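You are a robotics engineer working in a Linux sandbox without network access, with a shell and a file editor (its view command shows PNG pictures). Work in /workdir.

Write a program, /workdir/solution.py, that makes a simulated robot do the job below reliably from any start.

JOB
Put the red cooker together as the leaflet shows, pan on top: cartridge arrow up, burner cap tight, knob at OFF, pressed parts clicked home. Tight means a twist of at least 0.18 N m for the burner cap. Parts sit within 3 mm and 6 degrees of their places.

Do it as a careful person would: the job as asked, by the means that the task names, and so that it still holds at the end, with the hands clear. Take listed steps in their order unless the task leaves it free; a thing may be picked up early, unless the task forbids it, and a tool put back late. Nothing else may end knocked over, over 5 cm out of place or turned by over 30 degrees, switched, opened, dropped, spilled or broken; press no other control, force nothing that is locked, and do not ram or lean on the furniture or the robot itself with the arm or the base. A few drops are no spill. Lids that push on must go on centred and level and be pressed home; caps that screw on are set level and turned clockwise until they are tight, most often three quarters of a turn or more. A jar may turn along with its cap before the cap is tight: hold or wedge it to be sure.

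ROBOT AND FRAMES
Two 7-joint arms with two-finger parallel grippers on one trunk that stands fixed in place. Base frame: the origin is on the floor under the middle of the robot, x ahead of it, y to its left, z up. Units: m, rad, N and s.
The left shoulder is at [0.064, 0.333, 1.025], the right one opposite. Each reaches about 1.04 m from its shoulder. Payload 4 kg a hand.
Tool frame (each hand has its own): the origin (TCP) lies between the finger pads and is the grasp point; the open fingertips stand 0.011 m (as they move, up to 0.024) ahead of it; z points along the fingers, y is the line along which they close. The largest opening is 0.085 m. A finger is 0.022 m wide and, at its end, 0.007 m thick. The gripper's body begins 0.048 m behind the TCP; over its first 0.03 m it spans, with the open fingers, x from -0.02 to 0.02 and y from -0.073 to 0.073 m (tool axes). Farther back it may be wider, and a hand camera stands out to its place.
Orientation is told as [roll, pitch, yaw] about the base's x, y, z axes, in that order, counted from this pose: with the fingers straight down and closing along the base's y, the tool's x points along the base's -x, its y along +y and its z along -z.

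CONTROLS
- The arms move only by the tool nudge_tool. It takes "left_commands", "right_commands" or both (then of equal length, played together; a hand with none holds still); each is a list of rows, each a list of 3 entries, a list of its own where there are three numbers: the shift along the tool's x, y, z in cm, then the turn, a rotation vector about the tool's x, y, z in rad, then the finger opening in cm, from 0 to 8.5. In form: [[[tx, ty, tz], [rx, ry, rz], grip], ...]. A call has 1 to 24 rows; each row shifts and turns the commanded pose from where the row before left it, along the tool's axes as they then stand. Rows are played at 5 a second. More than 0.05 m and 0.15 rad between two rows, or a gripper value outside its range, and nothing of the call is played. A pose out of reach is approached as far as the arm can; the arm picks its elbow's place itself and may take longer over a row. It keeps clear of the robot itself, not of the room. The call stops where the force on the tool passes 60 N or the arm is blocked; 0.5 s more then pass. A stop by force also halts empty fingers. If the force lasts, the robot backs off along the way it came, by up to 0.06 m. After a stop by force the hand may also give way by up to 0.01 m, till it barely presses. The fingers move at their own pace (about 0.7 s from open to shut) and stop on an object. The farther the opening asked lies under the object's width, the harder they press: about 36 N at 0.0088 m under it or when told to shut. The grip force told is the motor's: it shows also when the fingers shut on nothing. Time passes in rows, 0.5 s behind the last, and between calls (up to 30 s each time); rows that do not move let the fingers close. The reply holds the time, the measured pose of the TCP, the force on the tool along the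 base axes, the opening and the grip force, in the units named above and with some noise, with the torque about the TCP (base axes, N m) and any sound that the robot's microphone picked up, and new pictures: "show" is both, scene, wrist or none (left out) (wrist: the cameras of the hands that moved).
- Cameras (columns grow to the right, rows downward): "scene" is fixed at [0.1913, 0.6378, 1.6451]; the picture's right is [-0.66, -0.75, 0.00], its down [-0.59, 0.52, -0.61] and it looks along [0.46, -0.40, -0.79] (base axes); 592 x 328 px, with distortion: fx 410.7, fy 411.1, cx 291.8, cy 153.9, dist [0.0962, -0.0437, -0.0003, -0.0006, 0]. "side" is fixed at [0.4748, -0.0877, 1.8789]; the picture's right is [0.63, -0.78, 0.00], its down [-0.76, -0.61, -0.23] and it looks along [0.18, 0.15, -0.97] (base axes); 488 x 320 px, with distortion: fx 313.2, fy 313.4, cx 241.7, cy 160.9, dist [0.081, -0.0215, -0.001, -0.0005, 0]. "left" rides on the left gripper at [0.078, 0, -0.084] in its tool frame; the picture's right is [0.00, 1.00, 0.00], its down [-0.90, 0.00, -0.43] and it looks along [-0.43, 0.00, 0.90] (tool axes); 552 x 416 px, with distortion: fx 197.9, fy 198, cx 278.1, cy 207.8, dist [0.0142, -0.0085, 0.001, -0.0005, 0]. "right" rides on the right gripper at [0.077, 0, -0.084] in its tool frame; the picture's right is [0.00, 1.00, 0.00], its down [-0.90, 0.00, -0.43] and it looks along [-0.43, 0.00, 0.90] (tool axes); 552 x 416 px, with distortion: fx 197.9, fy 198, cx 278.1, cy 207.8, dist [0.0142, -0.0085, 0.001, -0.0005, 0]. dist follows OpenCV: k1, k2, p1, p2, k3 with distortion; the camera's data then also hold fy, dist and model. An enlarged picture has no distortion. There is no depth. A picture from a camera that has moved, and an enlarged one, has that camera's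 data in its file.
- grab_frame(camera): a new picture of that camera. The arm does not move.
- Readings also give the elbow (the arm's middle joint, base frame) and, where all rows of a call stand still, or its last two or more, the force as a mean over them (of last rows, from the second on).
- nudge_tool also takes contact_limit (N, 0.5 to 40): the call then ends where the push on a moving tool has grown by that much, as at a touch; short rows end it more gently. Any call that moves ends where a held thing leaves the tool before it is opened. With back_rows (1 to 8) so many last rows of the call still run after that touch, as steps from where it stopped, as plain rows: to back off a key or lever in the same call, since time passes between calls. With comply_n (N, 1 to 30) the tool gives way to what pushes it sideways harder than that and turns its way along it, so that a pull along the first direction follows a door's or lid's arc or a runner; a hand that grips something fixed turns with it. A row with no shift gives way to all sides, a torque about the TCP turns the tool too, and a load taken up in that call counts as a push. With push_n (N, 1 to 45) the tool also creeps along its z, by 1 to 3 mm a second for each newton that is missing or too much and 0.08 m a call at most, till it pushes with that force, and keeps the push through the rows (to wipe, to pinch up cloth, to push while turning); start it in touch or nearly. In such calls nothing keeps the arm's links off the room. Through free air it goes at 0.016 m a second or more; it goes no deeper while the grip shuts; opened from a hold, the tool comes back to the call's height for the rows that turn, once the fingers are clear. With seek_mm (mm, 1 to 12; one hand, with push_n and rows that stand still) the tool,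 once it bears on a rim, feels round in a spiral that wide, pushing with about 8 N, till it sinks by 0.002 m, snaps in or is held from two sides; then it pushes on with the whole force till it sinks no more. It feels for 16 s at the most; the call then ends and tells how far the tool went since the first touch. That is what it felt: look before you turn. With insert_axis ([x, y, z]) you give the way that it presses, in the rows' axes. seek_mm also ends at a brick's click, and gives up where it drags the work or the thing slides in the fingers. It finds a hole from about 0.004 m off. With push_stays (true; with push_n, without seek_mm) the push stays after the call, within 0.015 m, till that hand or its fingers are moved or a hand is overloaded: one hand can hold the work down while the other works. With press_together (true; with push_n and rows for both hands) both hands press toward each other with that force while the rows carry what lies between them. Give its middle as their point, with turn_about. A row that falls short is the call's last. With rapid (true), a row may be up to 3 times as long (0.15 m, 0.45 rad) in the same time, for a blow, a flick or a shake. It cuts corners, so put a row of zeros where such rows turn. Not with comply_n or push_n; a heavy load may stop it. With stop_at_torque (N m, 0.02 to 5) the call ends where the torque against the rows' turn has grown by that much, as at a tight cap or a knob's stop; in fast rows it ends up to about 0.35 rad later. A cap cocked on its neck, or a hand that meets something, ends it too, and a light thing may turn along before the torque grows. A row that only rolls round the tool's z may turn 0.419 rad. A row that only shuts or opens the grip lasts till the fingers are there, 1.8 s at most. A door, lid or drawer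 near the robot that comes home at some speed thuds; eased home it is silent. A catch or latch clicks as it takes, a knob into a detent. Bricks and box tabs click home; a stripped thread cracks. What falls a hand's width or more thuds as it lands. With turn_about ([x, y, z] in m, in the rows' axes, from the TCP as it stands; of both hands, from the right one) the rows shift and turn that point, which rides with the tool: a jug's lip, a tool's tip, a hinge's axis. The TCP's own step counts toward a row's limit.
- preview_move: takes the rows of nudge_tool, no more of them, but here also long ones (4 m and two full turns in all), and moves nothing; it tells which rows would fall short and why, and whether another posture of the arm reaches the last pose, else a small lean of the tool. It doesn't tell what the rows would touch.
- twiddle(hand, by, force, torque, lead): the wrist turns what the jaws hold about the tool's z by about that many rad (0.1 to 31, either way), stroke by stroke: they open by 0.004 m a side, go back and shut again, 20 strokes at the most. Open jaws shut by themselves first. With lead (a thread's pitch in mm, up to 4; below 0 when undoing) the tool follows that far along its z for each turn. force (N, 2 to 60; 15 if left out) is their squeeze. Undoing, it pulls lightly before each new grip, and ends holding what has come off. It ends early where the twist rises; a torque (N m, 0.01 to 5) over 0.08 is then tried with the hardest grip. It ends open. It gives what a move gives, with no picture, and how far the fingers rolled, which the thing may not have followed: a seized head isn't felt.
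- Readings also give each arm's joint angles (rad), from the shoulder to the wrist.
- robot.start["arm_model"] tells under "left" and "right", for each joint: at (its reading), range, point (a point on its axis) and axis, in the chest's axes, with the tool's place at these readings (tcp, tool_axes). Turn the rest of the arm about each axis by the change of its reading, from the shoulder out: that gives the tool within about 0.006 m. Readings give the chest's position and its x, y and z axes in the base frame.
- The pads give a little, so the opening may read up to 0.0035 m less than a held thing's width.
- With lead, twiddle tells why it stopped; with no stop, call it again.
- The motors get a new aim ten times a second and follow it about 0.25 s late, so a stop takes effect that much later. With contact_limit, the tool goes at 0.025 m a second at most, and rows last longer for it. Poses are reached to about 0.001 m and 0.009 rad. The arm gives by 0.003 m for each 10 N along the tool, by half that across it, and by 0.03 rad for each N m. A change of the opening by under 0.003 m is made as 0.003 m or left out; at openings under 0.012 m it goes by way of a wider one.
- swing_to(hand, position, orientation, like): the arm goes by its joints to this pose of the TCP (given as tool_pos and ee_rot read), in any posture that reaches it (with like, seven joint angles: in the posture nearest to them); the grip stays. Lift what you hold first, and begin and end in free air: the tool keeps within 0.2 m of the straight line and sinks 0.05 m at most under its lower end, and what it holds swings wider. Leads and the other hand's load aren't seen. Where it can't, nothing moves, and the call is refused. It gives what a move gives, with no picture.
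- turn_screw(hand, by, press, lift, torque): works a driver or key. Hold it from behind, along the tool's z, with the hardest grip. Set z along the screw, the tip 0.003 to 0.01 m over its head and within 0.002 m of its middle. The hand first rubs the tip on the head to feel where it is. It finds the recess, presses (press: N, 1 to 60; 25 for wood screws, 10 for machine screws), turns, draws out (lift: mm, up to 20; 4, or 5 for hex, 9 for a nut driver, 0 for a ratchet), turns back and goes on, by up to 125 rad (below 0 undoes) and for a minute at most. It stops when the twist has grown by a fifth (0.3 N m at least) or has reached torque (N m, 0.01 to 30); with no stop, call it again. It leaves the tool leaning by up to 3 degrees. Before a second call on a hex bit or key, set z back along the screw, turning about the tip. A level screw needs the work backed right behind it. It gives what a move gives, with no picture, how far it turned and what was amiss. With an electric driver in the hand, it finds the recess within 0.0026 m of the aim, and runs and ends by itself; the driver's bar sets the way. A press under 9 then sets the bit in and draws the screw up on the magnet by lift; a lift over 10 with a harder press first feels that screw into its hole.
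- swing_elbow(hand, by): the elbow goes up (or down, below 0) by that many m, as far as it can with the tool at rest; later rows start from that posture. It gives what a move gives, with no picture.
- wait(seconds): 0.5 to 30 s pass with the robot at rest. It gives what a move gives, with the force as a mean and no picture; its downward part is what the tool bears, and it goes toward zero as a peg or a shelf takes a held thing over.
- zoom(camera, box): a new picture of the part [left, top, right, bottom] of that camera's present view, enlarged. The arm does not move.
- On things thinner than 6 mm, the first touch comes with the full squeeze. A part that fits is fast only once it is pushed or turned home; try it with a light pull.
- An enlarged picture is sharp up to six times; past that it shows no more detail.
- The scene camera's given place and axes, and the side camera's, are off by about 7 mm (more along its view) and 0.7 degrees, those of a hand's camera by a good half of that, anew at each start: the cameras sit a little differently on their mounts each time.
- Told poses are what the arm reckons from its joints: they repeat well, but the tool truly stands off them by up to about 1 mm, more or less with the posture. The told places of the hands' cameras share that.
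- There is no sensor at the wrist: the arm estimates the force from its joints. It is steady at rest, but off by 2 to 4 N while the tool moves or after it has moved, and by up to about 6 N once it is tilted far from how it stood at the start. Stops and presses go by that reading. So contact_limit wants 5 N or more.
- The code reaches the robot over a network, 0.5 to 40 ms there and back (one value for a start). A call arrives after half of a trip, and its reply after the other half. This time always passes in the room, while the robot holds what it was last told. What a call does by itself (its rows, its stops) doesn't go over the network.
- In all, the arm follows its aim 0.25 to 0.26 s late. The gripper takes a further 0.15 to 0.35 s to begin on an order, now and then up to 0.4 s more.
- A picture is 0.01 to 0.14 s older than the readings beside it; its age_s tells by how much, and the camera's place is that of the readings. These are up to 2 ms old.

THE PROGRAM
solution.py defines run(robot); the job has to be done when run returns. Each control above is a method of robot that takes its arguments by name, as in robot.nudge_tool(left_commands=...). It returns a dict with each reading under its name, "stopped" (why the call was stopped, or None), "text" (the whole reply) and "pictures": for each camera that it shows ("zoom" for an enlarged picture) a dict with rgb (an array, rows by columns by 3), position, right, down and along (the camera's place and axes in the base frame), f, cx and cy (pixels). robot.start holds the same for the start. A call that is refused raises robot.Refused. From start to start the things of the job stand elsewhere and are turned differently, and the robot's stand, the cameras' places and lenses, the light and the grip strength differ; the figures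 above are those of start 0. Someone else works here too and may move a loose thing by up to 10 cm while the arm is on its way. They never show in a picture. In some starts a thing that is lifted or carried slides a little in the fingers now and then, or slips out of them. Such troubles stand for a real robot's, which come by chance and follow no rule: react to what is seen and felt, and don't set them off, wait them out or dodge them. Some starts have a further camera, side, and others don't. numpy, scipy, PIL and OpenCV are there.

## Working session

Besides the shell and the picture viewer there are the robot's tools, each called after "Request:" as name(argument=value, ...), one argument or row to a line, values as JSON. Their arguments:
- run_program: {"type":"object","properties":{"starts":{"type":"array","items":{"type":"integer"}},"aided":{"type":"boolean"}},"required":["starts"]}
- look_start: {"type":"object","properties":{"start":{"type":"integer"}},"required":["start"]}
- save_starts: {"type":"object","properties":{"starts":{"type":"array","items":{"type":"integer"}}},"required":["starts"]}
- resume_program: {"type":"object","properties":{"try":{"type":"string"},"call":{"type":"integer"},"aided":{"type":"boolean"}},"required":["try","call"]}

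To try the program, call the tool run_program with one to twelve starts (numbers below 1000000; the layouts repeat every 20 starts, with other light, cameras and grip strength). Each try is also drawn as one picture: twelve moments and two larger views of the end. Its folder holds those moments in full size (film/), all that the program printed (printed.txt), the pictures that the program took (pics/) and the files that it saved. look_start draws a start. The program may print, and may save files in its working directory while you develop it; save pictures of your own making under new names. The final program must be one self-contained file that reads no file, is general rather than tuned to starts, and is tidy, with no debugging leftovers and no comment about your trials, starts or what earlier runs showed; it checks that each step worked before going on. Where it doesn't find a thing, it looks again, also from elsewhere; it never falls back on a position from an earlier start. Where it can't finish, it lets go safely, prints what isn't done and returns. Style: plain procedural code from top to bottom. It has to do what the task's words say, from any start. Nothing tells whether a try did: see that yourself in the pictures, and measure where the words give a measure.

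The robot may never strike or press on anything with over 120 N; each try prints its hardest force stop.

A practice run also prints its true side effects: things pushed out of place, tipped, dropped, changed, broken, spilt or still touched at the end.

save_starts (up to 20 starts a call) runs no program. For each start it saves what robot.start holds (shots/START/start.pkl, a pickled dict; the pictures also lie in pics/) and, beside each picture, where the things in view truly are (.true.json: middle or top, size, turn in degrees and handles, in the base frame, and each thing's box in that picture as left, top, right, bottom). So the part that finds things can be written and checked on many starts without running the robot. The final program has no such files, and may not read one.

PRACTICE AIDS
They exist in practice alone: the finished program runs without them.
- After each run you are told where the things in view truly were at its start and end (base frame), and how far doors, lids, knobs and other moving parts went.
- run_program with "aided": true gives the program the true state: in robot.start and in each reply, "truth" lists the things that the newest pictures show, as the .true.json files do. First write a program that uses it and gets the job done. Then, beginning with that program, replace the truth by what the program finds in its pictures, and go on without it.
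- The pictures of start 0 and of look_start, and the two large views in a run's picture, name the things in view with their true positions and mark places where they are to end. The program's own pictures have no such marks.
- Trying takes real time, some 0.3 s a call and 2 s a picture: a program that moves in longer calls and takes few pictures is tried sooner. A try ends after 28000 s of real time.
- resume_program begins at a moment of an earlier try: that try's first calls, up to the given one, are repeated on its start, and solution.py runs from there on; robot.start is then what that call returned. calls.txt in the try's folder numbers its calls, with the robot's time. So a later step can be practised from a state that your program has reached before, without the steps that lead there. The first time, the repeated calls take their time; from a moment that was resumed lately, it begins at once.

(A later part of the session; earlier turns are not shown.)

```bash
cd /workdir && cat src/d_shape.py src/e_parts.py src/f_fit.py
```

```text
# ---------------------------------------------------------------- shapes (mm)
# A shape is a list of pieces: convex solids, edge lines, cones whose outline shows, and spots of known colour.

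def solid(corners):
    return [("solid", np.array(corners, float), None)]


def line(*points):
    return [("line", np.array(points, float), None)]


def loop(*points):
    return line(*points, points[0])


def circle(radius, z, sides=48):
    angles = np.arange(sides) * 2 * np.pi / sides
    return np.c_[radius * np.cos(angles), radius * np.sin(angles), np.full(sides, z)]


def rings(*profile):
    return [piece for radius, z in profile for piece in loop(*circle(radius, z))]


def outline(*profile):
    return [("cone", np.array([[0, 0, z0], [0, 0, z1]], float), (r0, r1))
            for (r0, z0), (r1, z1) in zip(profile, profile[1:])]


def painted(colour, lines):
    return [("paint", points, colour) for _, points, _ in lines]


def turned(*profile):
    return solid(np.vstack([circle(radius, z, 16) for radius, z in profile]))


def block(xs, ys, zs):
    return solid(list(itertools.product(xs, ys, zs)))


def oblong(xs, ys, z):
    return loop((xs[0], ys[0], z), (xs[1], ys[0], z), (xs[1], ys[1], z), (xs[0], ys[1], z))


def sheet_metal(points, half):
    return solid([(x, y, z) for x, z in points for y in (-half, half)])


def at(shape, position=(0, 0, 0), rotation=(0, 0, 0)):
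    pose = frame(position, turn(np.array(rotation) * DEG))
    return [(kind, carry(pose, points), extra) for kind, points, extra in shape]


def round_about(shape, count, first=0):
    return [piece for k in range(count) for piece in at(shape, rotation=(0, 0, first + 360 * k / count))]


def surface_points(corners, spacing):
    hull, found = ConvexHull(corners), [corners]
    for a, b, c in corners[hull.simplices]:
        steps = int(max(np.linalg.norm(b - a), np.linalg.norm(c - a), np.linalg.norm(c - b)) / spacing) + 1
        u, v = np.mgrid[0:steps + 1, 0:steps + 1].reshape(2, -1, 1) / steps
        found.append((a + u * (b - a) + v * (c - a))[(u + v <= 1 + 1e-9)[:, 0]])
    found = np.vstack(found)
    return found[np.unique(np.round(found / spacing * 1.5), axis=0, return_index=True)[1]]


def model(shape, spacing):
    """Turn a shape into what fitting and clearance checks need, in metres."""
    solids = [data * MM for kind, data, _ in shape if kind == "solid"]
    planes = [np.unique(np.round(ConvexHull(corners).equations, 6), axis=0) for corners in solids]
    corners = np.vstack(solids)
    middle = (corners.min(0) + corners.max(0)) / 2
    made = {"planes": np.vstack(planes), "first": np.cumsum([0] + [len(p) for p in planes[:-1]]), "solids": solids,
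            "corners": corners, "middle": middle, "radius": np.linalg.norm(corners - middle, axis=1).max(), "cones": [],
            "points": np.zeros((0, 3)), "tangents": np.zeros((0, 3)), "spots": np.zeros((0, 3)), "colours": np.zeros(0, int)}
    for kind, data, extra in shape:
        run = np.r_[0, np.cumsum(np.linalg.norm(np.diff(data, axis=0), axis=1))]
        count = max(int(run[-1] / spacing / (2 if kind == "paint" else 1)), 12 if len(data) > 12 else 2)
        shares = (np.arange(count) + 0.5) / count
        points = np.array([np.interp(shares * run[-1], run, column) for column in data.T]).T * MM
        if kind == "cone":
            made["cones"].append((data * MM, np.array(extra) * MM, shares[:, None]))
        elif kind == "line":
            tangents = unit(np.diff(data, axis=0))[np.searchsorted(run, shares * run[-1]) - 1]
            made.update(points=np.r_[made["points"], points], tangents=np.r_[made["tangents"], tangents])
        elif kind == "paint":
            made.update(spots=np.r_[made["spots"], points], colours=np.r_[made["colours"], [extra] * count])
    return made


def cloud(shape):
    if "cloud" not in shape:
        remote = [np.linalg.norm(corners, axis=1).min() > shape.get("fine within", 1) for corners in shape["solids"]]
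        shape["cloud"] = np.vstack([surface_points(corners, (12 if coarse else 4) * MM) for corners, coarse in zip(shape["solids"], remote)])
    return shape["cloud"]


def finger_tip(width):
    """How far the finger tips stand ahead of the TCP at an opening."""
    return np.sqrt(0.05715 ** 2 - (width / 2 - 0.0062) ** 2) - 0.0333


@functools.lru_cache(maxsize=None)
def hand_model(millimetres, whole):
    """The fingers and palm at an opening; the whole hand has its wrist and camera too."""
    half, tip = millimetres / 2 + 0.2, finger_tip(millimetres * MM) / MM
    knuckle = (63 + half * 0.25, -62 - half * 0.65)
    finger = (solid([(x * side, y, tip - back) for x, back in ((8.5, 0), (11, 2.5), (11, 37.5))
                     for side in (-1, 1) for y in (half, half + 6.5)])
              + block((-7.5, 7.5), (half + 6.5, half + 13.5), (tip - 43, tip - 6))
              + solid([(x, y, z) for x in (-14, 14) for y, z in
                       ((half + 2, tip - 43), (half + 14, tip - 38), (half + 31, tip - 43), (half + 33, tip - 52), knuckle, (50, -85), (30, -75))])
              + solid([(x, y, z) for x in (-19, 19) for y, z in
                       ((half + 1, tip - 56), (half + 8, tip - 60), (20, -72), (6, -60))]))
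    palm = block((-20, 20), (-38, 38), (-100, -60)) + block((-15, 15), (-22, 22), (-60, -48))
    body = (turned((39, -98), (39, -240), (50, -360)) + block((-56, -30), (-19, 19), (-121, -79))
            + block((35, 84), (-46, 46), (-163, -139))
            + solid([(x, y, z) for x, z in ((63, -93), (90, -80), (101, -103), (74, -116)) for y in (-22, 22)]))
    marks = [piece for y in (1, -1) for piece in
             line(*[(11, y * (half + out), tip - back) for out, back in ((1.5, 4), (1.5, 37.45), (6.5, 37.45), (6.5, 4))])
             + line((8, y * half, tip), (-8, y * half, tip)) + line((-11, y * half, tip - 4), (-11, y * half, tip - 35))]
    return {**model(round_about(finger, 2) + palm + (body if whole else marks), 1.5), "fine within": 0.06}


# ---------------------------------------------------------------- the cooker's parts (mm)
# A part's z runs along its axis, from its foot. The case and the board have x to their back and y to their left.

WOOD, GREEN, RED, ORANGE, GOLD, BLUE, DARK, LIGHT = range(8)
BURNER, SOCKET, LOCK_PEG, KNOB_PEG, BAY_AXIS = (0, 55), (-36.5, 55), (-79.6, -65.7), (-77.1, -117.2), -95
DECK, WELL_FLOOR, BOARD_THICKNESS = 60.8, 39.4, 12
RACK = [(-5 + 45 * k, 206) for k in range(4)]

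PEG = turned((3.9, DECK), (3.9, 71), (2.5, 74.6)) + outline((3.9, DECK), (3.9, 71)) + rings((2.5, 74.6))
CASE = (block((-102, 102), (-42, 150), (7, WELL_FLOOR))
        + block((-102, -86), (-42, 150), (7, DECK)) + block((86, 102), (-42, 150), (7, DECK))
        + block((-86, 86), (141, 150), (7, DECK)) + block((-86, 86), (-42, -31), (7, DECK))
        + block((-102, -56.5), (-150, -42), (7, DECK)) + block((92.5, 102), (-150, -42), (7, DECK))
        + block((-56.5, 92.5), (-150, -148), (7, 46)) + block((-56.5, 92.5), (-148, -142), (7, 38))
        + block((-56.5, 92.5), (-48, -42), (7, 38)) + block((-56.5, 92.5), (-150, -42), (7, 11))
        + loop(*[(x, y, DECK) for x, y in ((92.5, -150), (101.7, -150), (101.7, 150), (-101.7, 150),
                                           (-101.7, -150), (-56.5, -150), (-56.5, -42), (92.5, -42))])
        + oblong((-86, 86), (-31, 141), DECK) + oblong((-86, 86), (-31, 141), WELL_FLOOR)
        + oblong((-101.7, 101.7), (-150, 150), 7)
        + [piece for x in (-101.7, 101.7) for y in (-150, 150) for piece in line((x, y, 7), (x, y, DECK))]
        + at(turned((22, WELL_FLOOR), (22, 45)) + turned((9, 45), (9, 67), (7, 71)) + turned((4, 71), (4, 81), (3, 83))
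             + outline((9, 45), (9, 67)) + outline((4, 71), (4, 81))
             + rings((22, WELL_FLOOR), (22, 45.3), (7, 71), (3, 83)), (*BURNER, 0))
        + at(turned((9.2, WELL_FLOOR), (9.2, 48.5)) + outline((9.2, WELL_FLOOR), (9.2, 48))
             + rings((8.7, 49), (7.5, 49)), (*SOCKET, 0))
        + at(PEG, (*LOCK_PEG, 0)) + at(PEG, (*KNOB_PEG, 0))
        + painted(RED, line((97, -145, DECK), (97, 146, DECK), (-97, 146, DECK), (-97, -145, DECK))
                  + line((-65, -145, DECK), (-65, -37, DECK), (90, -37, DECK)))
        + painted(LIGHT, oblong((-65, 65), (-10, 120), WELL_FLOOR)))

BOARD = (block((-165, 165), (-460, 460), (-BOARD_THICKNESS, 0)) + oblong((-165, 165), (-460, 460), 0)
         + painted(WOOD, oblong((-155, 155), (-450, 450), 0)) + painted(GREEN, oblong((-180, 180), (-475, 475), -BOARD_THICKNESS)))
FIXTURES = ([piece for x, y in RACK for piece in block((x - 5.5, x + 5.5), (y - 31, y + 8), (0, 10))]
            + at(turned((10.5, 0), (10.5, 14)), (-61, 210, 0))
            + [piece for y in (-277, -217) for piece in block((-118, -52), (y - 5, y + 5), (0, 25))])
LEAFLET_SIDE = solid([(x, y, z) for x, z in ((228, 0), (228, 45), (300, 250), (310, 0)) for y in (-300, 300)])

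PIN = (turned((4.8, 0), (6, 2), (6, 32), (4.1, 35)) + turned((1.2, 35), (1.2, 40))
       + outline((4.8, 0), (6, 2), (6, 32), (4.1, 35)) + outline((1.2, 35), (1.2, 40)) + rings((4.8, 0), (4.1, 35), (1.2, 40))
       + painted(LIGHT, rings((6, 6), (6, 17), (6, 28), (3, 35))))
DRUM = (turned((26, 0), (26, 26)) + outline((26, 0), (26, 25)) + rings((26, 0), (25.6, 26), (9.7, 26), (9.7, 0))
        + painted(LIGHT, rings((18, 26), (18, 0))))
CAP = (turned((26.7, 0), (27.8, 1), (27.8, 14.5), (3, 16.5)) + outline((27.7, 1), (27.7, 14)) + rings((27.7, 1), (27.3, 14.8))
       + painted(GOLD, rings((21, 15.5), (10, 16.5), (18, 0))))
LEVER = (turned((9, 0), (9, 24)) + outline((9, 0.5), (9, 23.5)) + rings((8.6, 0), (4.6, 0), (8.6, 24), (9, 14.8))
         + painted(BLUE, rings((9, 4), (9, 20), (5, 24), (7, 0))))
KNOB = (turned((16, 0), (16, 14)) + outline((16, 0), (16, 14)) + rings((16, 0), (15.7, 14), (4.6, 0))
        + block((-16, 16), (-4, 4), (14, 28)) + oblong((-16, 16), (-3.9, 3.9), 28)
        + [piece for x in (-16, 16) for y in (-3.9, 3.9) for piece in line((x, y, 14), (x, y, 28))]
        + oblong((2, 16), (-1.7, 1.7), 28.2)
        + painted(DARK, rings((16, 7), (11, 0)) + line((-15, 0, 28), (0, 0, 28)) + line((-16, 0, 16), (-16, 0, 27)))
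        + painted(LIGHT, line((3, 0, 28.2), (16, 0, 28.2))))

FLANGE = [(93, -86, 15), (93, 86, 15), (91, 91, 15), (86, 93, 15)]
SLOT = (block((60, 97), (-5.5, 5.5), (0, 12)) + oblong((63, 94), (-2.5, 2.5), 12) + oblong((60, 97), (-5.5, 5.5), 12))
PLATE = (round_about(block((80, 93), (-90, 90), (13, 15)) + block((79, 83), (-80, 80), (0, 14)) + line(*FLANGE), 4)
         + round_about(solid([(r * np.cos(a), r * np.sin(a), z) for r in (48, 80) for a in (-0.2, 0.2) for z in (0, 2.5)]), 16)
         + round_about(SLOT, 4, 45) + rings((47.2, 2.5)) + painted(DARK, oblong((-87, 87), (-87, 87), 15) + rings((56, 2.5))))

PRONG_TOP = [(-33, 45), (24, 45), (27, 50), (33, 50)]
PRONG_SIDE = [(-4, 0), (-4, 15), (-10, 15), (-10, 0), (-16, 0), (-16, 26), (-33, 39), *PRONG_TOP, (30, 15), (26, 15), (26, 0)]
PRONG = (sheet_metal([(-16, 15), (30, 15), (32.5, 45), (-16, 45)], 2) + sheet_metal([(-16, 26), (-16, 45), (-33, 45), (-33, 39)], 2)
         + sheet_metal([(24, 45), (27, 50), (33, 50), (32.5, 45)], 2)
         + block((-16, -10), (-2, 2), (0, 15)) + block((-4, 26), (-2, 2), (0, 15))
         + [piece for y in (-2, 2) for piece in loop(*[(x, y, z) for x, z in PRONG_SIDE])]
         + [piece for x, z in PRONG_TOP for piece in line((x, -2, z), (x, 2, z))]
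         + painted(LIGHT, line((-32, 0, 45), (22, 0, 45))))

ARROW = [(0, -3.3, 5), (0, -3.3, 77.5), (-1.3, -9.5, 77.5), (0, 0, 98.3), (-1.3, 9.5, 77.5), (0, 3.3, 77.5), (0, 3.3, 5)]
CARTRIDGE = (turned((32.5, 0), (32.5, 104), (14, 121)) + turned((14, 121), (16.3, 126)) + turned((2, 126), (2, 135))
             + outline((32.5, 0), (32.5, 103.7)) + outline((2, 127), (2, 135))
             + rings((32.5, 0), (32.5, 4.3), (32.5, 98.4), (16.3, 125.4))
             + painted(ORANGE, rings((32.5, 9), (32.5, 94)))
             + at(line(*ARROW) + painted(LIGHT, line((0, 0, 6), (0, 0, 92))), (32.5, 0, 0)))

HOOD = (block((-72.3, 72.3), (-50.8, 50.8), (24, 47)) + block((70, 72.3), (-50.8, 50.8), (0, 47))
        + block((-70.1, 72.3), (-50.8, -48), (0, 47)) + block((-70.1, 72.3), (48, 50.8), (0, 47))
        + block((-21.5, 21.5), (-7.7, 7.7), (47, 62.5)) + oblong((-21.5, 21.5), (-7.7, 7.7), 62)
        + oblong((-21.5, 21.5), (-7.7, 7.7), 47) + oblong((-72.3, 72.3), (-50.8, 50.8), 47)
        + line((-70.1, -50.8, 0), (72.3, -50.8, 0), (72.3, 50.8, 0), (-70.1, 50.8, 0)) + line((-72.3, -50.8, 24), (-72.3, 50.8, 24))
        + [piece for y in (-50.8, 50.8) for piece in line((72.3, y, 0), (72.3, y, 47))
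           + line((-72.3, y, 47), (-72.3, y, 24), (-70.1, y, 24), (-70.1, y, 0))]
        + painted(RED, oblong((-62, 62), (-41, 41), 47) + line((72.3, -40, 8), (72.3, 40, 8)))
        + painted(DARK, line((-18, 0, 62.5), (18, 0, 62.5))))

HANDLE_ROOT, HANDLE_RISE = (57.4, 0, 57.4), 15.8
PAN = (turned((55, 0), (56, 3))
       + round_about(solid([(r * np.cos(a), r * np.sin(a), z) for r, z in ((54, 0), (57, 0), (57.5, 65.5), (60.2, 65.5))
                            for a in (-np.pi / 24, np.pi / 24)]), 24)
       + rings((60.2, 65.5), (57.1, 65.5), (56.9, 1)) + outline((56.9, 1), (60.2, 65.5))
       + at(turned((8.4, 0), (10.5, 45), (10.5, 112)) + outline((8.4, 0), (10.5, 45), (10.5, 112)) + rings((10.5, 112))
            + painted(DARK, rings((9.5, 25), (10.5, 50), (10.5, 75), (10.5, 100))), HANDLE_ROOT, (0, 90 - HANDLE_RISE, 0)))

MODELS = {"case": model(CASE, 5), "board": model(BOARD, 12), "fixtures": {**model(FIXTURES + LEAFLET_SIDE, 5), "fine within": 0.33},
          "pin": model(PIN, 1.5), "drum": model(DRUM, 3), "cap": model(CAP, 3), "plate": model(PLATE, 4),
          "prong": model(PRONG, 2), "cartridge": model(CARTRIDGE, 4), "hood": model(HOOD, 4),
          "lever": model(LEVER, 1.5), "knob": model(KNOB, 2), "pan": model(PAN, 5)}


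# ---------------------------------------------------------------- fitting shapes to pictures

def hand_in(view):
    return hand_model(round(view["opening"] / MM), False), view["tool"]


def hidden(points, eye, shape, pose):
    """Which points the shape hides from the eye."""
    back = inverse(pose)
    eye, points = carry(back, eye), carry(back, points)
    way = unit(eye - points)
    along = np.maximum(((shape["middle"] - points) * way).sum(1, keepdims=True), 0)
    near = np.linalg.norm(points + along * way - shape["middle"], axis=1) < shape["radius"]
    covered = np.zeros(len(points), bool)
    if near.any():
        normals, offsets = shape["planes"][:, :3], shape["planes"][:, 3] + 0.25 * MM
        start = points[near] @ normals.T + offsets
        rate = eye @ normals.T + offsets - start
        share = -start / np.where(abs(rate) < 1e-9, 1e-9, rate)
        enter = np.maximum.reduceat(np.where(rate <= -1e-9, share, 0.004), shape["first"], axis=1)
        leave = np.minimum.reduceat(np.where(rate > -1e-9, share, 1), shape["first"], axis=1)
        covered[near] = (enter < leave).any(1)
    return covered


def edge_points(shape, pose, eye):
    """Points and tangents of the shape's lines and of its cones' outlines as seen from the eye."""
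    points, tangents = [shape["points"]], [shape["tangents"]]
    local, last_end, last_angle = carry(inverse(pose), eye), None, None
    for ends, radii, shares in shape["cones"]:
        length = np.linalg.norm(ends[1] - ends[0])
        axis = (ends[1] - ends[0]) / length
        height = (local - ends[0]) @ axis
        across = local - ends[0] - height * axis
        cosine = (radii[0] + (radii[1] - radii[0]) * height / length) / (np.linalg.norm(across) + 1e-9)
        angle, x, y = np.arccos(np.clip(cosine, -1, 1)), unit(across), np.cross(axis, unit(across))
        for side in (-1, 1):
            if abs(cosine) < 0.95:
                a, b = ends + radii[:, None] * (cosine * x + side * np.sin(angle) * y)
                points.append(a + shares * (b - a))
                tangents.append(np.tile(unit(b - a), (len(shares), 1)))
            if last_end == (*ends[0], radii[0]):
                arc = side * np.arange(min(angle, last_angle) + 0.1, max(angle, last_angle), 0.25)[:, None]
                points.append(ends[0] + radii[0] * (np.cos(arc) * x + np.sin(arc) * y))
                tangents.append(np.cos(arc) * y - np.sin(arc) * x)
        last_end, last_angle = (*ends[1], radii[1]), angle
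    return carry(pose, np.vstack(points)), np.vstack(tangents) @ pose[:3, :3].T


def in_sight(view, shape, points, others):
    """Which of a shape's points lie in the picture, hidden neither by the other things nor by the hand."""
    pixels, camera = project(view, points), camera_pose(view)
    keep = ((pixels > 4) & (pixels < np.array(view["rgb"].shape[1::-1]) - 5)).all(1)
    keep &= (points - camera[:3, 3]) @ camera[:3, 2] > 0.02
    for other in [*others] + [hand_in(view)] * (shape is not hand_in(view)[0]):
        keep[keep] = ~hidden(points[keep], camera[:3, 3], *other)
    return keep


def facing_edges(view, shape, pose):
    """The edge points that face the camera, and their normals in the picture."""
    eye = camera_pose(view)[:3, 3]
    points, tangents = edge_points(shape, pose, eye)
    keep = ~hidden(points, eye, shape, pose) & (np.linalg.norm(np.cross(tangents, unit(points - eye)), axis=1) > 0.2)
    along = unit(project(view, points[keep] + 1e-4 * tangents[keep]) - project(view, points[keep]))
    return points[keep], along[:, ::-1] * [1, -1]


def facing_spots(view, shape, pose):
    spots = carry(pose, shape["spots"])
    keep = ~hidden(spots, camera_pose(view)[:3, 3], shape, pose)
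    return spots[keep], shape["colours"][keep]


def sample(image, pixels):
    flat = np.asarray(pixels, np.float32).reshape(len(pixels), -1, 2)
    values = cv2.remap(image, flat, None, cv2.INTER_LINEAR, borderMode=cv2.BORDER_REPLICATE)
    return values.reshape(*np.shape(pixels)[:-1], -1)


def shades(view):
    if "shades" not in view:
        view["shades"] = np.log(cv2.GaussianBlur(view["rgb"].astype(np.float32), (0, 0), 0.8) + 25)
    return view["shades"]


def tints(rgb):
    red, green, blue = np.moveaxis(np.log(cv2.blur(rgb.astype(np.float32), (3, 3)) + 12), 2, 0)
    return red - green, blue - green


def ramp(values, none, full):
    return np.clip((values - none) / (full - none), 0, 1)


def colours(view):
    """How well each pixel goes with each of the named colours, from 0 to 1."""
    if "colours" not in view:
        red, blue = (tint - cast for tint, cast in zip(tints(view["rgb"]), S["cast"][view["hand"]]))
        level, strength = view["rgb"].mean(2), np.hypot(red, blue)
        green = ramp(red, -0.04, -0.11) * ramp(blue, 0.08, 0)
        view["colours"] = np.array([
            ramp(blue, -0.16, -0.24) * ramp(blue, -0.62, -0.5) * ramp(red, 0.03, 0.1) * ramp(red, 0.48, 0.38), green,
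            ramp(red + blue, 0.15, 0.35) * ramp(red, 0.15, 0.3), ramp(red, 0.33, 0.43) * ramp(blue, -0.35, -0.5),
            ramp(red + blue, -0.22, -0.38) * ramp(blue, -0.35, -0.5) * ramp(red, 0.56, 0.48), ramp(blue - red, 0.25, 0.45),
            ramp(level, 105, 70) * ramp(strength, 0.4, 0.25) * (1 - green * ramp(level, 40, 60)),
            ramp(level, 70, 105) * ramp(strength, 0.27, 0.17) * (1 - green)], np.float32)
    return view["colours"]


def look_up(maps, layers, pixels):
    """Values of stacked maps at the nearest pixels, and zero outside the picture."""
    columns, rows = np.moveaxis(np.rint(pixels).astype(np.int32), -1, 0)
    inside = (columns >= 0) & (columns < maps.shape[2]) & (rows >= 0) & (rows < maps.shape[1])
    return maps.ravel().take((layers * maps.shape[1] + rows) * maps.shape[2] + columns, mode="clip") * inside


def edges_across(view, pixels, normals, reach):
    """Offsets and strengths (0 to 1) of the best few picture edges along each normal."""
    steps = np.arange(-reach - 2, reach + 3)
    along = normals[:, None, None, ::-1] * [1, -1] * np.array([-3, -1.5, 0, 1.5, 3])[:, None]
    grid = pixels[:, None, None] + normals[:, None, None] * steps[:, None, None] + along
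    profile = sample(shades(view), grid).mean(2)
    slope = np.linalg.norm(profile[:, 2:] - profile[:, :-2], axis=2)
    before, middle, after = slope[:, :-2], slope[:, 1:-1], slope[:, 2:]
    peaks = np.where((middle >= before) & (middle > after), middle, 0)
    offsets = steps[2:-2] + 0.5 * (before - after) / np.minimum(before - 2 * middle + after, -1e-6) * (peaks > 0)
    best = np.argsort(-peaks, axis=1)[:, :6]
    peaks = np.take_along_axis(peaks, best, 1)
    return np.take_along_axis(offsets, best, 1), peaks ** 2 / (peaks ** 2 + 0.1 ** 2)


def measure_edges(view, shape, pose, others, reach):
    """Edge candidates in metres across each model edge, and the direction in which each is measured."""
    points, normals = facing_edges(view, shape, pose)
    keep = in_sight(view, shape, points, others)
    if keep.sum() < 6:
        return None
    points, normals, camera = points[keep], normals[keep], camera_pose(view)
    local = carry(inverse(camera), points)
    scale = view["f"] / local[:, 2]
    offsets, strengths = edges_across(view, project(view, points), normals, int(np.clip(reach * scale.mean(), 4, 40)))
    ways = np.c_[normals, -(normals * local[:, :2]).sum(1) / local[:, 2]] @ camera[:3, :3].T
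    return {"points": points, "ways": ways, "offsets": offsets / scale[:, None], "strengths": strengths,
            "pixel": 1 / scale, "unseen": (~keep).sum()}


def leverage(measure, middle, axes):
    """How the measured edges move as the thing shifts along the axes and turns about them."""
    return np.c_[measure["ways"] @ axes, np.cross(measure["points"] - middle, measure["ways"]) @ axes]


def nudged(pose, change, middle, axes):
    return frame(middle + axes @ change[:3], turn(axes @ change[3:])) @ frame(-middle) @ pose


def solve_edges(measures, slopes, leeway, prior, reach):
    """The change of the unknowns that brings most model edges onto picture edges."""
    offsets, strengths, pixel = (np.concatenate([m[key] for m in measures]) for key in ("offsets", "strengths", "pixel"))
    slopes, change, weight = np.vstack(slopes), np.zeros(len(prior)), np.diag(leeway ** -2.0)
    share = np.concatenate([np.full(len(m["pixel"]), min(1, 40 / len(m["pixel"]))) for m in measures])
    for width in reach * np.array([0.5, 0.4, 0.3, 0.22, 0.16, 0.12, 0.09, 0.07]):
        blur = np.maximum(width, np.hypot(pixel, 0.15 * MM))
        miss = offsets - (slopes @ change)[:, None]
        belief = strengths * np.exp(-0.5 * (miss / blur[:, None]) ** 2)
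        total = belief.sum(1)
        trust = share * total / (total + 0.15) / (pixel ** 2 + (0.2 * MM) ** 2)
        pull = (belief * miss).sum(1) / (total + 1e-12)
        change += np.linalg.solve((slopes.T * trust) @ slopes + weight, slopes.T @ (trust * pull) - weight @ (prior + change))
    return change


def likeness(shape, poses, views, others):
    """How well the views show the shape's edges and colours at the poses, from 0 to 1."""
    hits, count, paint = 0, 5, {}
    for view, pose in zip(views, poses):
        measure = measure_edges(view, shape, pose, others, 1.5 * MM)
        if measure:
            blur = np.hypot(1.2 * measure["pixel"], 0.35 * MM)[:, None]
            hits += (measure["strengths"] * np.exp(-0.5 * (measure["offsets"] / blur) ** 2)).max(1).sum()
            count += len(blur) + 0.1 * measure["unseen"]
        spots, names = facing_spots(view, shape, pose)
        keep = in_sight(view, shape, spots, others)
        for name, value in zip(names[keep], look_up(colours(view), names[keep], project(view, spots[keep]))):
            paint.setdefault(name, []).append(value)
    shares = [(np.sum(values) + 0.7) / (len(values) + 1) for values in paint.values()]
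    return float(hits / count * (0.5 + 0.5 * np.mean(shares or [0.7])))


def fit(shape, pose, views, slack, others=(), reaches=(6, 3, 1.5), axes=np.eye(3), anchor=None):
    """Refine a pose on the views' edges. `slack` gives its leeway from `anchor` along and about `axes` (mm, degrees).

    Earlier views may shift a little against the last, as the arm's readings do. Returns the pose and its likeness.
    """
    anchor = pose if anchor is None else anchor
    leeway = np.r_[np.multiply(slack, [MM] * 3 + [DEG] * 3), np.full(3 * len(views) - 3, 0.5 * MM), np.full(3, 1e-6)]
    drift = np.zeros((len(views), 3))
    for reach in reaches:
        middle, measures, slopes = carry(pose, shape["middle"]), [], []
        for k, view in enumerate(views):
            measure = measure_edges(view, shape, shifted(pose, drift[k]), others, reach * MM)
            if measure:
                slope = np.zeros((len(measure["ways"]), len(leeway)))
                slope[:, :6] = leverage(measure, middle, axes)
                slope[:, 6 + 3 * k:9 + 3 * k] = measure["ways"]
                measures.append(measure)
                slopes.append(slope)
        if not measures:
            return pose, 0.0
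        prior = np.r_[(middle - carry(anchor, shape["middle"])) @ axes, turn_vector(pose @ inverse(anchor)) @ axes, drift.ravel()]
        change = solve_edges(measures, slopes, leeway, prior, reach * MM)
        pose = nudged(pose, change[:6], middle, axes)
        drift += change[6:].reshape(-1, 3)
    return pose, likeness(shape, [shifted(pose, shift) for shift in drift], views, others)


def edge_maps(view, tolerance):
    """For eight directions, how strong an edge lies within `tolerance` pixels of each pixel."""
    key = ("edges", int(np.clip(round(tolerance), 1, 25)))
    if key not in view:
        across, down = (cv2.Sobel(shades(view), cv2.CV_32F, dx, 1 - dx, scale=0.25) for dx in (1, 0))
        power = np.array([((np.cos(a) * across + np.sin(a) * down) ** 2).sum(2) for a in np.arange(8) * np.pi / 8], np.float32)
        strength = power / (power + 0.17 ** 2) * (power / (power.max(0) + 1e-9)) ** 4
        disc = cv2.getStructuringElement(cv2.MORPH_ELLIPSE, (2 * key[1] + 1,) * 2)
        view[key] = np.array([cv2.blur(cv2.dilate(layer, disc), (key[1] | 1,) * 2) for layer in strength])
    return view[key]


def scan(view, shape, poses, shifts, tolerance):
    """A rough likeness for each of the poses moved by each of the shifts."""
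    back, mean = inverse(camera_pose(view)), shifts.mean(0)
    moved = ((shifts - mean) @ back[:3, :3].T).astype(np.float32)[:, None]
    distance = carry(back @ shifted(poses[0], mean), shape["middle"])[2]
    edges, scores = edge_maps(view, tolerance * view["f"] / max(distance, 0.05)), []

    def values(maps, layers, points, most):
        thin = slice(None, None, len(points) // most + 1)
        local = carry(back, points[thin]).astype(np.float32) + moved
        pixels = np.float32(view["f"]) * local[..., :2] / np.maximum(local[..., 2:], 0.01) + np.float32(view["centre"])
        return look_up(maps, layers[thin], pixels).sum(1) / max(local.shape[1], 1)

    for pose in poses:
        points, normals = facing_edges(view, shape, shifted(pose, mean))
        spots, names = facing_spots(view, shape, shifted(pose, mean))
        paint = [values(colours(view), names[names == name], spots[names == name], 24) for name in set(names)]
        directions = np.rint(np.arctan2(normals[:, 1], normals[:, 0]) * 8 / np.pi).astype(int) % 8
        scores.append(values(edges, directions, points, 70) * (0.3 + 0.7 * np.mean(paint or [0.7], axis=0)))
    return np.array(scores)


def grid(*steps):
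    return np.array(list(itertools.product(*steps)), float)
```

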